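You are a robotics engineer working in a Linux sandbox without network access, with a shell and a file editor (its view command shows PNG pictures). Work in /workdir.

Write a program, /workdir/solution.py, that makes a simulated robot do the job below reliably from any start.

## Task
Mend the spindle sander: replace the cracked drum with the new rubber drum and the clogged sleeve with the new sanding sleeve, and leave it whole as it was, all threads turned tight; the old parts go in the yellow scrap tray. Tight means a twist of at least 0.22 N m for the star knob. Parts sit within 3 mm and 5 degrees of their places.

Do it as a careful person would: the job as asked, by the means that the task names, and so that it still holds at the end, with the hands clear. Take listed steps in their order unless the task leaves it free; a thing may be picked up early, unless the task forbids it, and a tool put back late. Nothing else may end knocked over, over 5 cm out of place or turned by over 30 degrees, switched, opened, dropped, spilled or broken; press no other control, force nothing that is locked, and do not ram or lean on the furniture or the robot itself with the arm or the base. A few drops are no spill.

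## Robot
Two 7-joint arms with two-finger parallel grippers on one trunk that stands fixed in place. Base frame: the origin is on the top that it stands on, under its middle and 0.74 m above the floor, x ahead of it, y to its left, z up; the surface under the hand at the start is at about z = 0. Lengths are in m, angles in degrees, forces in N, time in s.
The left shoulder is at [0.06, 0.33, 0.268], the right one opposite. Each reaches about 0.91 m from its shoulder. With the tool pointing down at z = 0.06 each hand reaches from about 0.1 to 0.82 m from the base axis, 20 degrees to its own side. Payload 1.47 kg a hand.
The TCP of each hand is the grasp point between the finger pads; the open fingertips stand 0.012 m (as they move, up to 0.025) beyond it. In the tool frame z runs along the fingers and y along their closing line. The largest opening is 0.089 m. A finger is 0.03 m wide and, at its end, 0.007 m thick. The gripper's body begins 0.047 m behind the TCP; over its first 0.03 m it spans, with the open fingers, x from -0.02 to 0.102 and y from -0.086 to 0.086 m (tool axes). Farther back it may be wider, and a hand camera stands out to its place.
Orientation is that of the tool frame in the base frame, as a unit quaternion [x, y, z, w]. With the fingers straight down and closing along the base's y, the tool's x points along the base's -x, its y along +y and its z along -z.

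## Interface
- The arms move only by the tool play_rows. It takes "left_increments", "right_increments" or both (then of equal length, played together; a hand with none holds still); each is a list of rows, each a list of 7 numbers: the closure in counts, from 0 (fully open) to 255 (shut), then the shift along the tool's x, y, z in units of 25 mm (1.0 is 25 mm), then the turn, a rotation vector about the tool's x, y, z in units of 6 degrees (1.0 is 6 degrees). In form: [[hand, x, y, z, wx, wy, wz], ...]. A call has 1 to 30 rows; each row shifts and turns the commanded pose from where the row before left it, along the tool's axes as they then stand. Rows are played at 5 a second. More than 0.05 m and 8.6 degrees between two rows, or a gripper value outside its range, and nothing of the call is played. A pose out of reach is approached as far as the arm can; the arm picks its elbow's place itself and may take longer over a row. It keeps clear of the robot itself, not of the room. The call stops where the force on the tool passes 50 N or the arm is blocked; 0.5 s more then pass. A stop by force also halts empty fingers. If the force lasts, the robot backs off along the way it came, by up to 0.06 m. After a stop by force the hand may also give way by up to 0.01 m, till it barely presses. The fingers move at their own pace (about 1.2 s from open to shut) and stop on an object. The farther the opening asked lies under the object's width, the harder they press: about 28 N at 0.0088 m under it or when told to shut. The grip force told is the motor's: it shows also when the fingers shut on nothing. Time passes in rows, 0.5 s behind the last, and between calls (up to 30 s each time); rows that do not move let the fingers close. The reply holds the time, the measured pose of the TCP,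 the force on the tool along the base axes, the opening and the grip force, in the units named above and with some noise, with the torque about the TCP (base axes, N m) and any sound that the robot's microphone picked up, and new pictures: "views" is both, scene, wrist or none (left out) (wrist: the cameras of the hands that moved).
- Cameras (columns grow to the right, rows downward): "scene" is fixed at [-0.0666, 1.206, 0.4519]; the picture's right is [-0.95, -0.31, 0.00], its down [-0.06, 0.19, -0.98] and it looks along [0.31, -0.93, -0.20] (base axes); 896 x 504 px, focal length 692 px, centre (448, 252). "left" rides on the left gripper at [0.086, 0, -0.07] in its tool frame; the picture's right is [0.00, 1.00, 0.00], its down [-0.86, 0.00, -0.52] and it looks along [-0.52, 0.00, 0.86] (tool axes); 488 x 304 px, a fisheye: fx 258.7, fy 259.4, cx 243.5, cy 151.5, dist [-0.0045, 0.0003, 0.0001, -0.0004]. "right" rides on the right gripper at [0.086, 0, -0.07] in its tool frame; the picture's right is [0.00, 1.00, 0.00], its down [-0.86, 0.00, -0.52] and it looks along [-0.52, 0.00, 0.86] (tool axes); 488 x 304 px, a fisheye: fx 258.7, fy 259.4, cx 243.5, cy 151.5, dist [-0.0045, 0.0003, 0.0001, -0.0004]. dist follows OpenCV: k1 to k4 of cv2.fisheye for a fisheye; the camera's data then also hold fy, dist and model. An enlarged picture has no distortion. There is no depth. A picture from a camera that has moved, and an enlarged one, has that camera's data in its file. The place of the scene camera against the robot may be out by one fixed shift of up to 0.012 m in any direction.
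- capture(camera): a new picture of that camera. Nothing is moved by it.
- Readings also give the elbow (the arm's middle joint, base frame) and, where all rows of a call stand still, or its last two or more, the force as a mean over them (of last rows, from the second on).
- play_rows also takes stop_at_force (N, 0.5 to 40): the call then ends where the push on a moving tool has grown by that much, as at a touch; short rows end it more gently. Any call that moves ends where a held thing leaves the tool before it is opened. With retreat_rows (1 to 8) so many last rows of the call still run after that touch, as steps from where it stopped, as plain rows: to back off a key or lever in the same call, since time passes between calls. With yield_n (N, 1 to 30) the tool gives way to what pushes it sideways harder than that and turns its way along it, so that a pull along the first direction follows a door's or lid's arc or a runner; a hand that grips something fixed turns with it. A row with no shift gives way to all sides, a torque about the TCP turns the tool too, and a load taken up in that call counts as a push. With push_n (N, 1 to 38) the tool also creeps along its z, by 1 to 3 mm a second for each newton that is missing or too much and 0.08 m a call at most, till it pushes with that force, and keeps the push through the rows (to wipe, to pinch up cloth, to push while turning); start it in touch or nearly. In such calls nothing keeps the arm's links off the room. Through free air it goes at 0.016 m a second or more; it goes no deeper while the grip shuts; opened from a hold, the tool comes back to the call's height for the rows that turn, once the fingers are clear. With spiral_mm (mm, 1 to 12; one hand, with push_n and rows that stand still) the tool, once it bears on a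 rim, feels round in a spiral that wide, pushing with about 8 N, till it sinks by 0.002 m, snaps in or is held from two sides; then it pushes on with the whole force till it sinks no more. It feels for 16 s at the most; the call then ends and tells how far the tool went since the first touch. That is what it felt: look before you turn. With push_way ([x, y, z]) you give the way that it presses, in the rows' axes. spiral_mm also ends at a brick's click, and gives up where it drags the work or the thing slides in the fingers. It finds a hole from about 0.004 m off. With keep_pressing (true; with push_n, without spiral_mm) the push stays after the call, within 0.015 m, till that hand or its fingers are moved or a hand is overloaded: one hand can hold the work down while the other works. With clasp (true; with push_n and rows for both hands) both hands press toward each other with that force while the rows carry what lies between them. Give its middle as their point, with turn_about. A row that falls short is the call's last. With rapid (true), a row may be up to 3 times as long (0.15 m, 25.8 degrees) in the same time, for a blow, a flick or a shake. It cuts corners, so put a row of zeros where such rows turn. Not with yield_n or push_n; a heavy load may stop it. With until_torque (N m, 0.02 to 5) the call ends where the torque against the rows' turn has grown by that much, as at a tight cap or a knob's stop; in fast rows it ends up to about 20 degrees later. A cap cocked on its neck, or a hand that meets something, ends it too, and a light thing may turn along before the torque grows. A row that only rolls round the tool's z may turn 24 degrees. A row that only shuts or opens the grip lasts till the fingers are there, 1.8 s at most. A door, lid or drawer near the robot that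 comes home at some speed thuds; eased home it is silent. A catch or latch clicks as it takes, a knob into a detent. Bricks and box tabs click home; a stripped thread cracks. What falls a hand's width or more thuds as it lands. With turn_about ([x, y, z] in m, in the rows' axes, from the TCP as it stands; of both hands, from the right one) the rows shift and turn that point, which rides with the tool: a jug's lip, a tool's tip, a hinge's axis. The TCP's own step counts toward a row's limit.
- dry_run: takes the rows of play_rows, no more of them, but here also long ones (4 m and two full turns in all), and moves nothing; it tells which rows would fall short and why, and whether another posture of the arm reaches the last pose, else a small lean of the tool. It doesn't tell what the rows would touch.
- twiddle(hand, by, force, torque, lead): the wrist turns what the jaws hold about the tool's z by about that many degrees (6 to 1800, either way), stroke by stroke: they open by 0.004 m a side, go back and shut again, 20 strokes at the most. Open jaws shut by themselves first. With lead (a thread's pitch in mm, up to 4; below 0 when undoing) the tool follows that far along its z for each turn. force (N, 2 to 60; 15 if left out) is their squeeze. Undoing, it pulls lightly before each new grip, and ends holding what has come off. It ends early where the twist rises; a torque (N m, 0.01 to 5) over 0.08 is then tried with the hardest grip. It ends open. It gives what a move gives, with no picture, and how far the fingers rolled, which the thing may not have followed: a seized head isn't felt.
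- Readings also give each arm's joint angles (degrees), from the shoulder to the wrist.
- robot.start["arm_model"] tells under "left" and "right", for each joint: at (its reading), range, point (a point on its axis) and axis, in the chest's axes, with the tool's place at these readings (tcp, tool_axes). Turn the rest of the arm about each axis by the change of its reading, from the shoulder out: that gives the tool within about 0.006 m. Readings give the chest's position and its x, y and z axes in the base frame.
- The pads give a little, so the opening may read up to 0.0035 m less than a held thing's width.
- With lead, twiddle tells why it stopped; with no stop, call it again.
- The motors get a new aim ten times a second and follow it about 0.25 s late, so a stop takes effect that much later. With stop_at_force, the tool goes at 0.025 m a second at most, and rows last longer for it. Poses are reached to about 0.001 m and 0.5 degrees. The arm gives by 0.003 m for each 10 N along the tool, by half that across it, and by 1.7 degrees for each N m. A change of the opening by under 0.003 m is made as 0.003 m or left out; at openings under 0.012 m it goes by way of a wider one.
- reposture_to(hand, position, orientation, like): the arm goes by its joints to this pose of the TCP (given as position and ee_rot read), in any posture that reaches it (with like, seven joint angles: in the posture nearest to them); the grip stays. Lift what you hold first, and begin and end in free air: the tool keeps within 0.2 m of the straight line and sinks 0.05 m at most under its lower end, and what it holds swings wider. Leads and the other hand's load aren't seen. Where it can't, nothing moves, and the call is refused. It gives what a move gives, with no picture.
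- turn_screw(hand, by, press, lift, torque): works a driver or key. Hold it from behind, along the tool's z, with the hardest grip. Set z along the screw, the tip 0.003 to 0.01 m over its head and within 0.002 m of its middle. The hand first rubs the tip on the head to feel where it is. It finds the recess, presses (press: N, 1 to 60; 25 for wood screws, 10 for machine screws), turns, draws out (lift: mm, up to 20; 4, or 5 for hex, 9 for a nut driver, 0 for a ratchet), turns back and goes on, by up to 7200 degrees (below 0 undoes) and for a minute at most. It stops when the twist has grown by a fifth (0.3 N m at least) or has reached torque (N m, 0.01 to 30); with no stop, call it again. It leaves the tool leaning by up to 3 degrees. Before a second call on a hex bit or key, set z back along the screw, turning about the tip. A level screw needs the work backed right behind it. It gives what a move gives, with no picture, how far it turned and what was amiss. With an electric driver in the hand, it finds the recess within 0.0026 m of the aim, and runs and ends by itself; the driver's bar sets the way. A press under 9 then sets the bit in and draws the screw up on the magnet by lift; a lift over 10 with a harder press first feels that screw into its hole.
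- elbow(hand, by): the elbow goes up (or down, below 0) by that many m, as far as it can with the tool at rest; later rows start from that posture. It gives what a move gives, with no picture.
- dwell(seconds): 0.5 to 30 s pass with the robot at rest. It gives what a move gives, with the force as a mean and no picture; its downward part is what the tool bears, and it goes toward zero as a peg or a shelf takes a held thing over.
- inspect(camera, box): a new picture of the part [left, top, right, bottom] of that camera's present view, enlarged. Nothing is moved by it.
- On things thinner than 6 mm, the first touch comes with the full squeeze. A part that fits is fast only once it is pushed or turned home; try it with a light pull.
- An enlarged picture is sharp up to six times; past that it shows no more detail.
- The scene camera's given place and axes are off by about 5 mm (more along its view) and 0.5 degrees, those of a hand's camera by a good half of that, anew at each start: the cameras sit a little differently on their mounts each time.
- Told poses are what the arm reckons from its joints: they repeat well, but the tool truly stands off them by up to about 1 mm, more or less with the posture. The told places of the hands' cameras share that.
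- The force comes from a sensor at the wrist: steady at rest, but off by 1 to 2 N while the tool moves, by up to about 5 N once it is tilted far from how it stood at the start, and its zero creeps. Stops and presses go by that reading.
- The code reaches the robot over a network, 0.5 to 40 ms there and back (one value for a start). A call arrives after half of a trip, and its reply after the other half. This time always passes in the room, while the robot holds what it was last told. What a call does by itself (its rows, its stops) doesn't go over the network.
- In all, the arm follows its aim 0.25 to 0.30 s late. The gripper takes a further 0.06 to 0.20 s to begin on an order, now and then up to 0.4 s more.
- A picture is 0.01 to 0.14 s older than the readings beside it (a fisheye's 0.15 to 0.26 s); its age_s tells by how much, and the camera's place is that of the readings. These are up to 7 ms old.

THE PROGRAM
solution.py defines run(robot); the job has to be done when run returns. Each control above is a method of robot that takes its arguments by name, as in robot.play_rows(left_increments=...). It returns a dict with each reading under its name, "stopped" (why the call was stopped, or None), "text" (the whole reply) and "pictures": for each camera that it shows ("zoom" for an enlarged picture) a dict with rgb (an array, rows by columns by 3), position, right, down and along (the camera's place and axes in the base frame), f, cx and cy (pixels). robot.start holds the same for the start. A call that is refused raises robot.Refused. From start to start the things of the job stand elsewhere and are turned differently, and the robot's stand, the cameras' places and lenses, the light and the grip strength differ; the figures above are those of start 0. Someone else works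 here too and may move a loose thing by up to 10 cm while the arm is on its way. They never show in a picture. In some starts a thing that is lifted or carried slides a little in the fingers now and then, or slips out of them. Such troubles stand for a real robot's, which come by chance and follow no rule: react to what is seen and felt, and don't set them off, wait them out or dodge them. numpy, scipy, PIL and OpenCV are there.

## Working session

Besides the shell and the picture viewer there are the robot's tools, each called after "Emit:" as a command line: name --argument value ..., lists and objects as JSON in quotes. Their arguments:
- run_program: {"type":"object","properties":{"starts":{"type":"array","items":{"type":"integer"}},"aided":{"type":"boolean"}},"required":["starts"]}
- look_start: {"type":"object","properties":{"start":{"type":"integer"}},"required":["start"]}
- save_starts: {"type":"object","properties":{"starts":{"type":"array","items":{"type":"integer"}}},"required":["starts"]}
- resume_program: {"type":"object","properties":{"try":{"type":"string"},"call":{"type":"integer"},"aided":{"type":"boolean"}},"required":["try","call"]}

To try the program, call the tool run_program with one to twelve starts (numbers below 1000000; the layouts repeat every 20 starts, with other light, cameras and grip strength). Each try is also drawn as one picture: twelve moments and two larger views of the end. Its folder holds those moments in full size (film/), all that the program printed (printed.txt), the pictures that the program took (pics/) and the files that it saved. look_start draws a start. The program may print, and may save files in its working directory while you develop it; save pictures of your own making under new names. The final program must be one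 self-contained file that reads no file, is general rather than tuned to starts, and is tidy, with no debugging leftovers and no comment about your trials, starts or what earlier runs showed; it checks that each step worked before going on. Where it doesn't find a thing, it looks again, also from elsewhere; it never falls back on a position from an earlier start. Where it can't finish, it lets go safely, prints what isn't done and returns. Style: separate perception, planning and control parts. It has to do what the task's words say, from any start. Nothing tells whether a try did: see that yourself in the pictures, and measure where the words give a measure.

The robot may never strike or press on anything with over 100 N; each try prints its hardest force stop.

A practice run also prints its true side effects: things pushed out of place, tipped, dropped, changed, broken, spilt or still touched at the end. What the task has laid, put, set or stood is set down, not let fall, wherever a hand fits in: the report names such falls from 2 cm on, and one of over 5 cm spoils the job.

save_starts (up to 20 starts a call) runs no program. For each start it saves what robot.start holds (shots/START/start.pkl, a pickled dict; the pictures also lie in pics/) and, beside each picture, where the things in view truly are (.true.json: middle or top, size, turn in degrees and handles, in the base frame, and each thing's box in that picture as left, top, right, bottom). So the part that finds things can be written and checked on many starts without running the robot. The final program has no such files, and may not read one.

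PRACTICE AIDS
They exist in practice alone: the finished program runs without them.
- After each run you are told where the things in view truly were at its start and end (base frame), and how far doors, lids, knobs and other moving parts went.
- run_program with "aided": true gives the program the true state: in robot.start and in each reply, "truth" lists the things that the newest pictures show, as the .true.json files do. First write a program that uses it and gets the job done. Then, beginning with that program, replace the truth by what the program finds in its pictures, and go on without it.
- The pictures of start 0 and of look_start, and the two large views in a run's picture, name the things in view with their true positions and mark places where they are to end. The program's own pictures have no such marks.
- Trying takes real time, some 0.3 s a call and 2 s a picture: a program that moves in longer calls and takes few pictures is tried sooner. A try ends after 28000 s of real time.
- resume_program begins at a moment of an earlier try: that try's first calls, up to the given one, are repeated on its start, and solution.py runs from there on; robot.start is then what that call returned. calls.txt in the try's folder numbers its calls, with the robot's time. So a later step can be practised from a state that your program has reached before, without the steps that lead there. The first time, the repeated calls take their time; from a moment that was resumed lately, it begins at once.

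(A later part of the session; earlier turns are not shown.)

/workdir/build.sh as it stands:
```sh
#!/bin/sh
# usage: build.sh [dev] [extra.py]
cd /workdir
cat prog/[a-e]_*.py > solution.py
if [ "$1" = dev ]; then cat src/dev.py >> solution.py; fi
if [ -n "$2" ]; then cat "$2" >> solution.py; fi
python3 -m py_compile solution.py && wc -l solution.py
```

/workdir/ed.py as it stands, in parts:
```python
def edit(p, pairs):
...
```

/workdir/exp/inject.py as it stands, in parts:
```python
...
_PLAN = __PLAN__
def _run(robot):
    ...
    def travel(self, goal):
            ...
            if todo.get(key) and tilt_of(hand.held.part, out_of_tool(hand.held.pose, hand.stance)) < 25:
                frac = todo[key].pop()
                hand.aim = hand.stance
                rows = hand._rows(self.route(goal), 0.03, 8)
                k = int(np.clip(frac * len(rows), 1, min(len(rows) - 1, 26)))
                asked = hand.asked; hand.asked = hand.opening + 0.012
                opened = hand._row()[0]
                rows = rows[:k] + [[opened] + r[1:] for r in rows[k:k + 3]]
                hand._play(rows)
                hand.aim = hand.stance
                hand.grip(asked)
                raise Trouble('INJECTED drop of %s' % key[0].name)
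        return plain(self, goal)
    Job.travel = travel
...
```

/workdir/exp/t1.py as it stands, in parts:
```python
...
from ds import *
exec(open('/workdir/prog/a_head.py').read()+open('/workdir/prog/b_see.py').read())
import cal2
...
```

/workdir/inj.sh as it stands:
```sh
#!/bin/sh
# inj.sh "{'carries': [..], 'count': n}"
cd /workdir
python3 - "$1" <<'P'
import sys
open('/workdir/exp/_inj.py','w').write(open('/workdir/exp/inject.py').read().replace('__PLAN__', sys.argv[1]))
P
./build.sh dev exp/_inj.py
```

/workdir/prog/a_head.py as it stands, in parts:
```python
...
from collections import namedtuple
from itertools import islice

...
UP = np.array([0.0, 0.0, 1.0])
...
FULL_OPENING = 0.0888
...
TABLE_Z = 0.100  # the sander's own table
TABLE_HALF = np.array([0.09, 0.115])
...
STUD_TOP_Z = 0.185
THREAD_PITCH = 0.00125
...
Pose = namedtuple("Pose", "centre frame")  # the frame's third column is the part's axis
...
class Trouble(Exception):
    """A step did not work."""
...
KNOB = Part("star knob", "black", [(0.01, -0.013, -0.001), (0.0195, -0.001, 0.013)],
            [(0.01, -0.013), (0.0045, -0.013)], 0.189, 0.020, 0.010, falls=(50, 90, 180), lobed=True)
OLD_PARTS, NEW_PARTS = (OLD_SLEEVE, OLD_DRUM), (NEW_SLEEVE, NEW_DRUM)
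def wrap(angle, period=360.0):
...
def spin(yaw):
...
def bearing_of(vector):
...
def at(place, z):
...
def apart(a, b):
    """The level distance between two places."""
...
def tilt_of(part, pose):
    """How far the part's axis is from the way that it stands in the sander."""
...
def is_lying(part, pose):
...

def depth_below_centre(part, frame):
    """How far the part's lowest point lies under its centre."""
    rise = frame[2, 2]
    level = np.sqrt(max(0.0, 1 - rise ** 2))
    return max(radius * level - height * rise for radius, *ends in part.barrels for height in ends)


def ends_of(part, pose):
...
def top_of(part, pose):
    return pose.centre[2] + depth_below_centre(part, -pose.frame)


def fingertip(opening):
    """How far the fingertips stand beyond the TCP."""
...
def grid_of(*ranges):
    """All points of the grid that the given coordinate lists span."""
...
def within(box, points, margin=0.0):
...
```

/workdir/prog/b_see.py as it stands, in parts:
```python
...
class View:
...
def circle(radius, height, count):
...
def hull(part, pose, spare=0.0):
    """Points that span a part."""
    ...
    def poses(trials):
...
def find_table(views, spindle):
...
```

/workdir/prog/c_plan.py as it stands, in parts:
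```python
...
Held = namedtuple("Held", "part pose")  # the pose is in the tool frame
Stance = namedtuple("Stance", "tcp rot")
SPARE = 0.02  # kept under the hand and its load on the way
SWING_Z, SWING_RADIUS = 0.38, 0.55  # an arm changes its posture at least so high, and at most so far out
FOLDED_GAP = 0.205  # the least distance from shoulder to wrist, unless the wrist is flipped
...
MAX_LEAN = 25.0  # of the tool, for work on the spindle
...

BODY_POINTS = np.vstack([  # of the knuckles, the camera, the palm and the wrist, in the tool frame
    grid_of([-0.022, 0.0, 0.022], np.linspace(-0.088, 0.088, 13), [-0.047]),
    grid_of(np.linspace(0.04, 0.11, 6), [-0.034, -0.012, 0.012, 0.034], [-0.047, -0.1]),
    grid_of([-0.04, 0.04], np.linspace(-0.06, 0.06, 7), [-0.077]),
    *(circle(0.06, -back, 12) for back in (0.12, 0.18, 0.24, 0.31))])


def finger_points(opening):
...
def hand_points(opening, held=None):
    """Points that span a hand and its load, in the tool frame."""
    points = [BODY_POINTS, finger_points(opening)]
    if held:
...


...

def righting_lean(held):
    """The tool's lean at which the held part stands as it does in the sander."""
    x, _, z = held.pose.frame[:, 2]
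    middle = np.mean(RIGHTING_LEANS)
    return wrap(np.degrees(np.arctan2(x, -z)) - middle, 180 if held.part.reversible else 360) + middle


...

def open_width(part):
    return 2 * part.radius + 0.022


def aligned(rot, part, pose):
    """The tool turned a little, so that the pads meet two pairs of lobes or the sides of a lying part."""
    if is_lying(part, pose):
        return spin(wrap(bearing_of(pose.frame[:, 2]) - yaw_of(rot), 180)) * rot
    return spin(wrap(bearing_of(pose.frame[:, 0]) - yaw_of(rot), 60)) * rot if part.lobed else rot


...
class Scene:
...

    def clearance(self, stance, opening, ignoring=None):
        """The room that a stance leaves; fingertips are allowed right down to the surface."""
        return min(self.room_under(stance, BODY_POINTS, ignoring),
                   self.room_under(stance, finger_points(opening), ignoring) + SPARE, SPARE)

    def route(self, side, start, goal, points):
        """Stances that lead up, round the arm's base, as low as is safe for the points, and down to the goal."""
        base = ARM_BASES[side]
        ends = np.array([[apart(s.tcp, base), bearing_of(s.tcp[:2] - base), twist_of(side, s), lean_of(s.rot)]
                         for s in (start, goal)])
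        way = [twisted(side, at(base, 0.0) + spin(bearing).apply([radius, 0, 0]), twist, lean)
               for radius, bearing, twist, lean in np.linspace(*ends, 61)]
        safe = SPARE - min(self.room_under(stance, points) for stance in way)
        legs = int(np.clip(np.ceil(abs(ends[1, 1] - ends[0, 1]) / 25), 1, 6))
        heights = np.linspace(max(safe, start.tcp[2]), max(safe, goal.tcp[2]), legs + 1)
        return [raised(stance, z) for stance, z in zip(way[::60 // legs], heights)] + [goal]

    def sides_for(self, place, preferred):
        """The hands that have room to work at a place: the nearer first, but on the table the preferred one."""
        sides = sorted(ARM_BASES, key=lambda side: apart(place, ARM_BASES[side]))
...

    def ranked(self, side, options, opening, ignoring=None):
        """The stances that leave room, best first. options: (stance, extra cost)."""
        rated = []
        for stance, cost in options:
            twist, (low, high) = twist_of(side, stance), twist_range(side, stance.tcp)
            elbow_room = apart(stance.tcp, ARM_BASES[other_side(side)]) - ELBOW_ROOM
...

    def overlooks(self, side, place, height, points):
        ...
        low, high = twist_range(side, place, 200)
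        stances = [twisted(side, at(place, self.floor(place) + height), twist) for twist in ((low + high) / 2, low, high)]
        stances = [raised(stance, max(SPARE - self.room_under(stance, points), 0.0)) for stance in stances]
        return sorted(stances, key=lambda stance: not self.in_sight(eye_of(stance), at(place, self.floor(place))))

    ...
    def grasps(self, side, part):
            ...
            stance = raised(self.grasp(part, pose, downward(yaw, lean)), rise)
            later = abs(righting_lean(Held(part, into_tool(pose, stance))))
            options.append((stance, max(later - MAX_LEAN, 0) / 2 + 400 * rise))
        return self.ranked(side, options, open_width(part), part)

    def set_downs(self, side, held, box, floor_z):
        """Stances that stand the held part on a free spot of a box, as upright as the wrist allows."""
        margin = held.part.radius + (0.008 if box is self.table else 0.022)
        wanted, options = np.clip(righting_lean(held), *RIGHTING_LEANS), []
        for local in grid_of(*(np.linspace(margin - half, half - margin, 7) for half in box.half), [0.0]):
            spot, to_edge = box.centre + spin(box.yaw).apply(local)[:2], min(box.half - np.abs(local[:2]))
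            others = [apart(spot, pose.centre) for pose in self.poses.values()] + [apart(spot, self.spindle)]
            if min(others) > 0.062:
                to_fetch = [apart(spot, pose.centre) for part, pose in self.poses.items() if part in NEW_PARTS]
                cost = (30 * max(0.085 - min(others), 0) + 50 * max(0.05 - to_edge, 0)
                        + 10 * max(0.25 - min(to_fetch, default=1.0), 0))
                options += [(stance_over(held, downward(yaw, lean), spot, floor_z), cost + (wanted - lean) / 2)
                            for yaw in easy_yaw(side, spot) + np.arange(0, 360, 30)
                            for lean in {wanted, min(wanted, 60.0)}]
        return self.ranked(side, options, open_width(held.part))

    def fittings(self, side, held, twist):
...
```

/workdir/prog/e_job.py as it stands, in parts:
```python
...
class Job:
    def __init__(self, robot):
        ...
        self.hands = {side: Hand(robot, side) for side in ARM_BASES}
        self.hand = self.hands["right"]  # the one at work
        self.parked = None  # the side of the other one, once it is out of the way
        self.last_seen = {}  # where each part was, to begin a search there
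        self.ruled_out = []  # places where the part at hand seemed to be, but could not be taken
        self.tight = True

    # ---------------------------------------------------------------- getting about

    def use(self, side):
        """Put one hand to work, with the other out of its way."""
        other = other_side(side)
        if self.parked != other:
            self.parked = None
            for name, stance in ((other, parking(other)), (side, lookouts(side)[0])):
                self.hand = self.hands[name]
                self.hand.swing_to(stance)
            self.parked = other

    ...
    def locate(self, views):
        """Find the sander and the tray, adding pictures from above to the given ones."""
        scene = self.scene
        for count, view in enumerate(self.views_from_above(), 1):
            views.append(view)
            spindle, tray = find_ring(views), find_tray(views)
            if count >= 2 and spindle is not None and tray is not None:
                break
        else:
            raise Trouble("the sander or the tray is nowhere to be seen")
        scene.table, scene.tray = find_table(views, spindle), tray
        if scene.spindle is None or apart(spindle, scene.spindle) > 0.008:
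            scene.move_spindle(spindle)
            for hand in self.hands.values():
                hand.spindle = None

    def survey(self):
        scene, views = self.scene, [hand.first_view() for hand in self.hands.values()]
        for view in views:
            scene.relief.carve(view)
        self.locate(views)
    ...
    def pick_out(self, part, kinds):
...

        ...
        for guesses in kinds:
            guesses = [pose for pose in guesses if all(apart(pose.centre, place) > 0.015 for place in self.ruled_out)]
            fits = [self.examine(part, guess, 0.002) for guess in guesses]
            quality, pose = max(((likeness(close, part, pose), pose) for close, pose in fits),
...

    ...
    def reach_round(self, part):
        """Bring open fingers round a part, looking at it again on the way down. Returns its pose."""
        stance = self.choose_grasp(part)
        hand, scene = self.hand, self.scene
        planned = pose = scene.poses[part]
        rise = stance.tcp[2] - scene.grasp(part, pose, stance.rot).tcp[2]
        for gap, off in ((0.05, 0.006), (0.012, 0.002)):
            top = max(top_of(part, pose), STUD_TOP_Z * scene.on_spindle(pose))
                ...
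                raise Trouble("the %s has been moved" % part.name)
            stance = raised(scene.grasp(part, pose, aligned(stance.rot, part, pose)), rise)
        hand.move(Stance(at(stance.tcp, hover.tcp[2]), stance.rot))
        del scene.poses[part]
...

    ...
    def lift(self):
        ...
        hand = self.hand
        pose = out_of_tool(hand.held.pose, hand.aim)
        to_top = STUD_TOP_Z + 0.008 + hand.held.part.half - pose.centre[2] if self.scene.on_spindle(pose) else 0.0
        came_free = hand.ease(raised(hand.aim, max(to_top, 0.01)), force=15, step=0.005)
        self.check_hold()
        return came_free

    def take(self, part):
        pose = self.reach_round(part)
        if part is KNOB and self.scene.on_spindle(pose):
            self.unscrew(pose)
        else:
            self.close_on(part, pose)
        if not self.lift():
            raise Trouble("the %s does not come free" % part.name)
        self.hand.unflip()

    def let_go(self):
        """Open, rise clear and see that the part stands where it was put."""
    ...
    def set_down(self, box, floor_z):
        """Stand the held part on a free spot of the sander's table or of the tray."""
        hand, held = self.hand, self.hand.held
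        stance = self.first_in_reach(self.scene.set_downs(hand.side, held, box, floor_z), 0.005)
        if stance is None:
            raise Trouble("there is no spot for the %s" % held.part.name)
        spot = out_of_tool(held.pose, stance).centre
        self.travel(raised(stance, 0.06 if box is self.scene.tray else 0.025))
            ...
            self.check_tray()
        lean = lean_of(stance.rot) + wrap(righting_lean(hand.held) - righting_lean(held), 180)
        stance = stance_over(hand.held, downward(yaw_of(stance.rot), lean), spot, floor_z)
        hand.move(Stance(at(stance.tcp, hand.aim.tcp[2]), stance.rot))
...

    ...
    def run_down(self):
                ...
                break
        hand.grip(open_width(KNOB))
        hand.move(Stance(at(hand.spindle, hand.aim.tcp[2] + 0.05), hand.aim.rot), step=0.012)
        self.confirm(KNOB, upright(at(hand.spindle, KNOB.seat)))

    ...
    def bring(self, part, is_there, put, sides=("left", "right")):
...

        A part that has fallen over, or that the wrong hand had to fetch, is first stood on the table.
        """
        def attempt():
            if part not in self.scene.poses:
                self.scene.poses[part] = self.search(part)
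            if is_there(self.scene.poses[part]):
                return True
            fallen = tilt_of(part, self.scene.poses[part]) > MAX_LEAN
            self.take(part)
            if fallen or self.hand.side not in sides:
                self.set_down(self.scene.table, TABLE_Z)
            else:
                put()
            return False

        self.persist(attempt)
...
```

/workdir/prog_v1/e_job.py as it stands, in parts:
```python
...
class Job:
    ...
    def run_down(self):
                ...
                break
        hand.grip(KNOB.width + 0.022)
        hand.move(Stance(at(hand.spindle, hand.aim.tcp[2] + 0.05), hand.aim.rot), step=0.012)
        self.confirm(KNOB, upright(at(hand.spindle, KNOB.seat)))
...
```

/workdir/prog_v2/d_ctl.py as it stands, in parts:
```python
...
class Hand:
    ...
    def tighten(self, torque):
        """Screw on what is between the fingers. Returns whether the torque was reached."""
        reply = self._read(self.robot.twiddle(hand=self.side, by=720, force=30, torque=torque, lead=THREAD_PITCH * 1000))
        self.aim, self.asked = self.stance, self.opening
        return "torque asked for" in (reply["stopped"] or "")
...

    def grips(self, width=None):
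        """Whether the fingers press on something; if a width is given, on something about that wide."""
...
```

```bash
cd /workdir && cp -r prog prog_v3 && cat ed.py && python3 - <<'E'
from ed import edit
edit('a_head.py', [
('''def depth_below_centre(part, frame):
    """How far the part's lowest point lies under its centre."""
    rise = frame[2, 2]
    level = np.sqrt(max(0.0, 1 - rise ** 2))
    return max(radius * level - height * rise for radius, *ends in part.barrels for height in ends)
''','''def extent(part, cosine):
    """How far the part reaches from its centre in a direction that has this cosine with its axis."""
    sine = np.sqrt(max(0.0, 1 - cosine ** 2))
    return max(radius * sine + height * cosine for radius, *ends in part.barrels for height in ends)


def depth_below_centre(part, frame):
    return extent(part, -frame[2, 2])
'''),
('''    return pose.centre[2] + depth_below_centre(part, -pose.frame)''','''    return pose.centre[2] + extent(part, pose.frame[2, 2])'''),
])
edit('c_plan.py', [
('''BODY_POINTS = np.vstack([  # of the knuckles, the camera, the palm and the wrist, in the tool frame
    grid_of([-0.022, 0.0, 0.022], np.linspace(-0.088, 0.088, 13), [-0.047]),
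    grid_of(np.linspace(0.04, 0.11, 6), [-0.034, -0.012, 0.012, 0.034], [-0.047, -0.1]),
    grid_of([-0.04, 0.04], np.linspace(-0.06, 0.06, 7), [-0.077]),
    *(circle(0.06, -back, 12) for back in (0.12, 0.18, 0.24, 0.31))])

''','''RIGID_POINTS = np.vstack([  # of the camera, the palm and the wrist, in the tool frame
    grid_of(np.linspace(0.04, 0.11, 6), [-0.034, -0.012, 0.012, 0.034], [-0.047, -0.1]),
    grid_of([-0.04, 0.04], np.linspace(-0.06, 0.06, 7), [-0.077]),
    *(circle(0.06, -back, 12) for back in (0.12, 0.18, 0.24, 0.31))])


def body_points(opening):
    knuckles = grid_of([-0.022, 0.0, 0.022], np.linspace(-1, 1, 13) * (opening / 2 + 0.046), [-0.047])
    return np.vstack([knuckles, RIGID_POINTS])

'''),
('''    points = [BODY_POINTS, finger_points(opening)]''','''    points = [body_points(opening), finger_points(opening)]'''),
('''def righting_lean(held):
    """The tool's lean at which the held part stands as it does in the sander."""
    x, _, z = held.pose.frame[:, 2]
    middle = np.mean(RIGHTING_LEANS)
    return wrap(np.degrees(np.arctan2(x, -z)) - middle, 180 if held.part.reversible else 360) + middle
''','''def is_skew(held):
    """Whether the pads are not parallel to the part's axis, so that no lean of the tool stands it up."""
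    return abs(held.pose.frame[1, 2]) > 0.2


def righting_lean(held):
    """The tool's lean at which the held part stands as it does in the sander."""
    x, _, z = held.pose.frame[:, 2]
    middle = np.mean(RIGHTING_LEANS)
    lean = wrap(np.degrees(np.arctan2(x, -z)) - middle, 180 if held.part.reversible else 360) + middle
    return 0.0 if is_skew(held) else lean


def set_down_leans(held, lean):
    """The tool's leans at which to put its load down, best first; one is the lean at which it was taken."""
    wanted = np.clip(righting_lean(held), *RIGHTING_LEANS)
    return (lean, 0.0) if is_skew(held) else (wanted, min(wanted, 60.0), lean)


def is_square(part, pose, stance):
    """Whether a part that is taken in a stance is ready to be fitted."""
    return max(tilt_of(part, pose), abs(lean_of(stance.rot))) < MAX_LEAN and apart(stance.tcp, pose.centre) < 0.004


def pads_meet(part, pose):
    """Whether the pads come near enough to the axis of a part whose pose is given in the tool frame."""
    x, _, z = np.linspace(*ends_of(part, pose), 7).T
    return np.hypot(np.maximum(np.abs(x) - 0.015, 0), np.maximum(z - fingertip(part.width) + 0.002, 0)).min() < 0.006
'''),
('''def open_width(part):
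    return 2 * part.radius + 0.022


def aligned(rot, part, pose):
    """The tool turned a little, so that the pads meet two pairs of lobes or the sides of a lying part."""
    if is_lying(part, pose):
        return spin(wrap(bearing_of(pose.frame[:, 2]) - yaw_of(rot), 180)) * rot
    return spin(wrap(bearing_of(pose.frame[:, 0]) - yaw_of(rot), 60)) * rot if part.lobed else rot
''','''def breadth(part, pose):
    """The width between the pads of a part whose pose is given in the tool frame."""
    return extent(part, pose.frame[1, 2]) + extent(part, -pose.frame[1, 2])


def open_width(part, pose):
    return min(breadth(part, pose) + 0.022, FULL_OPENING)


def shifted_with(part, old, new, stance):
    """A stance that was planned for one pose of a part, moved along to another."""
    if is_lying(part, new):
        turn = spin(wrap(bearing_of(new.frame[:, 2]) - bearing_of(old.frame[:, 2]), 180))
    else:
        turn = spin(wrap(bearing_of(new.frame[:, 0]) - bearing_of(old.frame[:, 0]), 60) * part.lobed)
    return Stance(new.centre + turn.apply(stance.tcp - old.centre), turn * stance.rot)
'''),
('''    def clearance(self, stance, opening, ignoring=None):
        """The room that a stance leaves; fingertips are allowed right down to the surface."""
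        return min(self.room_under(stance, BODY_POINTS, ignoring),
                   self.room_under(stance, finger_points(opening), ignoring) + SPARE, SPARE)
''','''    def clearance(self, stance, opening, ignoring=None):
        """The room that a stance leaves; fingertips are allowed right down to the surface."""
        if self.room_under(stance, finger_points(opening), ignoring) < -0.003:
            return 0.0
        return min(self.room_under(stance, body_points(opening), ignoring), SPARE)

    def is_plausible(self, part, pose):
        """Whether a part could be there. What shows hard by a tall thing is a marking on that thing."""
        around = self.skyline(pose.centre + circle(0.03, 0.0, 12), part)
        return pose.centre[2] > TABLE_Z or (around > TABLE_Z + 0.01).sum() < 3

    def way_out(self, part, pose):
        """The level shift that takes a part on the bench out from under the table's edge."""
        axes = spin(self.table.yaw).as_matrix()[:, :2]
        local = (hull(part, pose) - at(self.table.centre, 0.0)) @ axes
        shifts = np.maximum(self.table.half + 0.006 - np.abs(local).min(0), 0) * np.sign(local.mean(0))
        least = np.abs(shifts).argmin()
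        return axes[:, least] * shifts[least] * (pose.centre[2] < TABLE_Z)
'''),
('''    def ranked(self, side, options, opening, ignoring=None):
        """The stances that leave room, best first. options: (stance, extra cost)."""
        rated = []
        for stance, cost in options:
''','''    def ranked(self, side, options, ignoring=None):
        """The stances that leave room, best first. options: (stance, opening, extra cost)."""
        rated = []
        for stance, opening, cost in options:
'''),
('''        stances = [twisted(side, at(place, self.floor(place) + height), twist) for twist in ((low + high) / 2, low, high)]
''','''        over = at(place, self.floor(place) + height)
        stances = [twisted(side, over, twist) for twist in ((low + high) / 2, low, high)]
'''),
('''            later = abs(righting_lean(Held(part, into_tool(pose, stance))))
            options.append((stance, max(later - MAX_LEAN, 0) / 2 + 400 * rise))
        return self.ranked(side, options, open_width(part), part)

    def set_downs(self, side, held, box, floor_z):
        """Stances that stand the held part on a free spot of a box, as upright as the wrist allows."""
        margin = held.part.radius + (0.008 if box is self.table else 0.022)
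        wanted, options = np.clip(righting_lean(held), *RIGHTING_LEANS), []
        for local in grid_of(*(np.linspace(margin - half, half - margin, 7) for half in box.half), [0.0]):
            spot, to_edge = box.centre + spin(box.yaw).apply(local)[:2], min(box.half - np.abs(local[:2]))
            others = [apart(spot, pose.centre) for pose in self.poses.values()] + [apart(spot, self.spindle)]
            if min(others) > 0.062:
                to_fetch = [apart(spot, pose.centre) for part, pose in self.poses.items() if part in NEW_PARTS]
                cost = (30 * max(0.085 - min(others), 0) + 50 * max(0.05 - to_edge, 0)
                        + 10 * max(0.25 - min(to_fetch, default=1.0), 0))
                options += [(stance_over(held, downward(yaw, lean), spot, floor_z), cost + (wanted - lean) / 2)
                            for yaw in easy_yaw(side, spot) + np.arange(0, 360, 30)
                            for lean in {wanted, min(wanted, 60.0)}]
        return self.ranked(side, options, open_width(held.part))
''','''            in_tool = into_tool(pose, stance)
            later = abs(righting_lean(Held(part, in_tool)))
            options.append((stance, open_width(part, in_tool), max(later - MAX_LEAN, 0) / 2 + 400 * rise))
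        return self.ranked(side, options, part)

    def rough_grasps(self, side, part):
        """Stances that get some hold on a part in a tight place: at any angle, and off its middle."""
        pose, options = self.poses[part], []
        for yaw, lean in grid_of(self.table.yaw + np.arange(0, 360, 15), (-20, -10, 0, 20, 35, 50)):
            centred = self.grasp(part, pose, downward(yaw, lean))
            for shift in grid_of(np.arange(-0.024, 0.025, 0.006), [0.0], [0.0, 0.012] if part.reversible else [0.0]):
                stance = Stance(centred.tcp + spin(yaw).apply(shift), centred.rot)
                in_tool = into_tool(pose, stance)
                if pads_meet(part, in_tool):
                    slant = abs(np.sin(2 * np.arcsin(np.clip(in_tool.frame[1, 2], -1, 1))))
                    options.append((stance, open_width(part, in_tool), 400 * np.linalg.norm(shift) + 8 * slant))
        return self.ranked(side, options, part)

    def set_downs(self, side, held, box, floor_z, lean):
        """Stances that put the held part on a free spot of a box, off its middle.

        A part that is left lying points at the spindle, which leaves the knuckles room to take it again.
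        """
        margin, options = held.part.radius + (0.008 if box is self.table else 0.022), []
        for local in grid_of(*(np.linspace(margin - half, half - margin, 7) for half in box.half), [0.0]):
            spot, to_edge = box.centre + spin(box.yaw).apply(local)[:2], min(box.half - np.abs(local[:2]))
            others = [apart(spot, pose.centre) for pose in self.poses.values()] + [apart(spot, self.spindle)]
            if min(others) < 0.062 or apart(spot, box.centre) < 0.035:
                continue
            to_fetch = [apart(spot, pose.centre) for part, pose in self.poses.items() if part in NEW_PARTS]
            cost = (30 * max(0.085 - min(others), 0) + 50 * max(0.05 - to_edge, 0)
                    + 10 * max(0.25 - min(to_fetch, default=1.0), 0))
            across = spin(bearing_of(spot - self.spindle)).apply([0, 1, 0])
            for yaw in easy_yaw(side, spot) + np.arange(0, 360, 30):
                stance = stance_over(held, downward(yaw, lean), spot, floor_z)
                astray = abs(stance.rot.apply(held.pose.frame[:, 2]) @ across)
                options.append((stance, open_width(*held), cost + 10 * astray))
        return self.ranked(side, options)
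'''),
])
edit('d_ctl.py', [
('''        reply = self._read(self.robot.twiddle(hand=self.side, by=720, force=30, torque=torque, lead=THREAD_PITCH * 1000))
''','''        reply = self.robot.twiddle(hand=self.side, by=720, force=30, torque=torque, lead=THREAD_PITCH * 1000)
        self._read(reply)
'''),
('''    def grips(self, width=None):''','''    def feel_for(self, width):
        """Close step by step from a width, till the fingers press on something."""
        for step in np.arange(width, 0.012, -0.006):
            if not self.grips():
                self.grip(step)

    def grips(self, width=None):'''),
])
edit('e_job.py', [
('''        scene.table, scene.tray = find_table(views, spindle), tray
        if scene.spindle is None or apart(spindle, scene.spindle) > 0.008:
            scene.move_spindle(spindle)
            for hand in self.hands.values():
                hand.spindle = None
''','''        table, scene.tray = find_table(views, spindle), tray
        if all(hand.spindle is None for hand in self.hands.values()) or apart(table.centre, scene.table.centre) > 0.015:
            scene.table = table
            scene.move_spindle(spindle)
            for hand in self.hands.values():
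                hand.spindle = None
'''),
('''            guesses = [pose for pose in guesses if all(apart(pose.centre, place) > 0.015 for place in self.ruled_out)]
''','''            guesses = [pose for pose in guesses if self.scene.is_plausible(part, pose)
                       and all(apart(pose.centre, place) > 0.015 for place in self.ruled_out)]
'''),
('''        scene = self.scene
        for side in scene.sides_for(scene.poses[part].centre, self.hand.side if part in NEW_PARTS else "right"):
            self.use(side)
            if self.hand.spindle is None:
                self.calibrate()
            scene.move_spindle(self.hand.spindle)
            self.hand.grip(open_width(part))
            stances = scene.grasps(side, part)
            close_in = [stance for stance in stances if wrist_gap(side, stance) < FOLDED_GAP]
            stance = self.first_in_reach([stance for stance in stances if wrist_gap(side, stance) >= FOLDED_GAP])
            if close_in and not stance:
                self.hand.swing_to(Stance(at(close_in[0].tcp, SWING_Z), close_in[0].rot), flipped=True)
                stance = self.first_in_reach(close_in)
            if stance:
                return stance
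''','''        scene = self.scene
        sides = scene.sides_for(scene.poses[part].centre, self.hand.side if part in NEW_PARTS else "right")
        for plan, side in product((scene.grasps, scene.rough_grasps), sides):
            self.use(side)
            if self.hand.spindle is None:
                self.calibrate()
            scene.move_spindle(self.hand.spindle)
            stances = plan(side, part)
            stance = self.first_in_reach([stance for stance in stances if wrist_gap(side, stance) >= FOLDED_GAP])
            close_in = [stance for stance in stances
                        if wrist_gap(side, stance) < FOLDED_GAP and abs(lean_of(stance.rot)) < MAX_LEAN]
            if close_in and not stance:
                self.hand.swing_to(Stance(at(close_in[0].tcp, SWING_Z), close_in[0].rot), flipped=True)
                stance = self.first_in_reach(close_in)
            if stance:
                return stance
            self.hand.unflip()
'''),
('''        stance = self.choose_grasp(part)
        hand, scene = self.hand, self.scene
        planned = pose = scene.poses[part]
        rise = stance.tcp[2] - scene.grasp(part, pose, stance.rot).tcp[2]
''','''        stance = chosen = self.choose_grasp(part)
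        hand, scene = self.hand, self.scene
        pose = planned = scene.poses[part]
        hand.grip(open_width(part, into_tool(pose, stance)))
'''),
('''            stance = raised(scene.grasp(part, pose, aligned(stance.rot, part, pose)), rise)
''','''            stance = shifted_with(part, planned, pose, chosen)
'''),
('''        hand = self.hand
        hand.grip(part.width - part.squeeze)
        by_hub, by_flange = hand.grips(part.width), hand.grips(2 * part.radius)
        if not (by_hub or by_flange):
            self.ruled_out.append(pose.centre)
            raise Trouble("the fingers did not close on the %s" % part.name)
        if by_hub != by_flange and by_flange != (tilt_of(part, pose) > 90) and not self.scene.on_spindle(pose):
            self.scene.poses[part] = Pose(pose.centre, pose.frame * [1, -1, -1])
            raise Trouble("the %s lies the other way up" % part.name)
        in_tool = into_tool(pose, hand.stance)
        hand.held = Held(part, Pose(in_tool.centre * [1, 0, 1], in_tool.frame))
''','''        hand = self.hand
        in_tool = into_tool(pose, hand.stance)
        held = Held(part, Pose(in_tool.centre * [1, 0, 1], in_tool.frame))
        if is_skew(held):
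            hand.feel_for(breadth(*held) - part.squeeze)
        else:
            hand.grip(part.width - part.squeeze)
        by_hub, by_flange = hand.grips(part.width), hand.grips(2 * part.radius)
        if not (by_hub or by_flange or is_skew(held) and hand.grips()):
            self.ruled_out.append(pose.centre)
            raise Trouble("the fingers did not close on the %s" % part.name)
        lies_flat = not is_lying(part, pose) and not self.scene.at_spindle(pose)
        if lies_flat and by_hub != by_flange and by_flange != (tilt_of(part, pose) > 90):
            self.scene.poses[part] = Pose(pose.centre, pose.frame * [1, -1, -1])
            raise Trouble("the %s lies the other way up" % part.name)
        hand.held = held
'''),
('''        pose = out_of_tool(hand.held.pose, hand.aim)
        to_top = STUD_TOP_Z + 0.008 + hand.held.part.half - pose.centre[2] if self.scene.on_spindle(pose) else 0.0
        came_free = hand.ease(raised(hand.aim, max(to_top, 0.01)), force=15, step=0.005)
''','''        part, pose = hand.held.part, out_of_tool(hand.held.pose, hand.aim)
        to_top = STUD_TOP_Z + 0.008 + part.half - pose.centre[2] if self.scene.on_spindle(pose) else 0.0
        way = max(to_top, 0.01) * UP + self.scene.way_out(part, pose)
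        came_free = hand.ease(Stance(hand.aim.tcp + way, hand.aim.rot), force=15, step=0.005)
'''),
('''    def take(self, part):
        pose = self.reach_round(part)
''','''    def take(self, part):
        """Take a part. Returns whether it is held ready to be fitted."""
        pose = self.reach_round(part)
        ready = is_square(part, pose, self.hand.aim)
'''),
('''            raise Trouble("the %s does not come free" % part.name)
        self.hand.unflip()
''','''            raise Trouble("the %s does not come free" % part.name)
        self.hand.unflip()
        return ready
'''),
('''        """Stand the held part on a free spot of the sander's table or of the tray."""
        hand, held = self.hand, self.hand.held
        stance = self.first_in_reach(self.scene.set_downs(hand.side, held, box, floor_z), 0.005)
        if stance is None:
            raise Trouble("there is no spot for the %s" % held.part.name)
''','''        """Put the held part on a free spot of the sander's table or of the tray, upright if the wrist allows."""
        hand, held = self.hand, self.hand.held
        for lean in set_down_leans(held, lean_of(hand.aim.rot)):
            stance = self.first_in_reach(self.scene.set_downs(hand.side, held, box, floor_z, lean), 0.005)
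            if stance:
                break
        else:
            raise Trouble("there is no spot for the %s" % held.part.name)
'''),
('''        lean = lean_of(stance.rot) + wrap(righting_lean(hand.held) - righting_lean(held), 180)
''','''        lean += wrap(righting_lean(hand.held) - righting_lean(held), 180)
'''),
('''        hand.grip(open_width(KNOB))
''','''        hand.grip(KNOB.width + 0.022)
'''),
('''        A part that has fallen over, or that the wrong hand had to fetch, is first stood on the table.
        """
        def attempt():
            if part not in self.scene.poses:
                self.scene.poses[part] = self.search(part)
            if is_there(self.scene.poses[part]):
                return True
            fallen = tilt_of(part, self.scene.poses[part]) > MAX_LEAN
            self.take(part)
            if fallen or self.hand.side not in sides:
                self.set_down(self.scene.table, TABLE_Z)
            else:
                put()
            return False
''','''        A part that isn't held squarely, or that the wrong hand had to fetch, is first put on the table.
        After repeated setbacks, what is known of its pose is no longer trusted.
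        """
        def attempt():
            if part not in self.scene.poses or self.scene.variety > 1:
                self.scene.poses.pop(part, None)
                self.scene.poses[part] = self.search(part)
            if is_there(self.scene.poses[part]):
                return True
            if self.take(part) and self.hand.side in sides:
                put()
            else:
                self.set_down(self.scene.table, TABLE_Z)
            return False
'''),
])
edit('a_head.py', [('from itertools import islice','from itertools import islice, product')])
E
grep -n "open_width\|BODY_POINTS\|aligned" prog/*.py; awk 'length>120{print FILENAME": "FNR}' prog/*.py
```

```text
def edit(p, pairs):
    p='/workdir/prog/'+p
    s=open(p).read()
    for a,b in pairs:
        assert s.count(a)==1, (s.count(a), a)
        s=s.replace(a,b)
    open(p,'w').write(s)
prog/c_plan.py:162:def open_width(part, pose):
prog/c_plan.py:357:            options.append((stance, open_width(part, in_tool), max(later - MAX_LEAN, 0) / 2 + 400 * rise))
prog/c_plan.py:370:                    options.append((stance, open_width(part, in_tool), 400 * np.linalg.norm(shift) + 8 * slant))
prog/c_plan.py:391:                options.append((stance, open_width(*held), cost + 10 * astray))
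prog/e_job.py:240:        hand.grip(open_width(part, into_tool(pose, stance)))
```

```bash
cd /workdir && python3 - <<'E'
s=open('exp/inject.py').read()
s=s.replace("""                frac = todo[key].pop()
""","""                frac = todo[key].pop()
                if _PLAN.get('zone'):
                    sc = self.scene
                    for _ in range(300):
                        spot = sc.table.centre + rng.uniform(-1, 1, 2) * (TABLE_HALF + 0.06)
                        if within(sc.table, spot, 0.024) or within(sc.tray, spot, 0.02) or any(apart(spot, p.centre) < 0.05 for p in sc.poses.values()): continue
                        st = stance_over(hand.held, downward(easy_yaw(hand.side, spot) + rng.uniform(-100, 100), lean_of(hand.aim.rot) + rng.uniform(-1, 1) * _PLAN['zone']), spot, 0.11)
                        if sc.ranked(hand.side, [(st, 0.06, 0)]) and self.first_in_reach([st]): break
                    plain(self, st)
                    asked = hand.asked; hand.grip(hand.opening + 0.012); hand.grip(asked)
                    raise Trouble('INJECTED drop of %s' % key[0].name)
""")
open('exp/inject.py','w').write(s)
E
./inj.sh "{'carries': [1,2,3,4,5,6], 'count': 2, 'zone': 15}"
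```

```text
1867 solution.py
```

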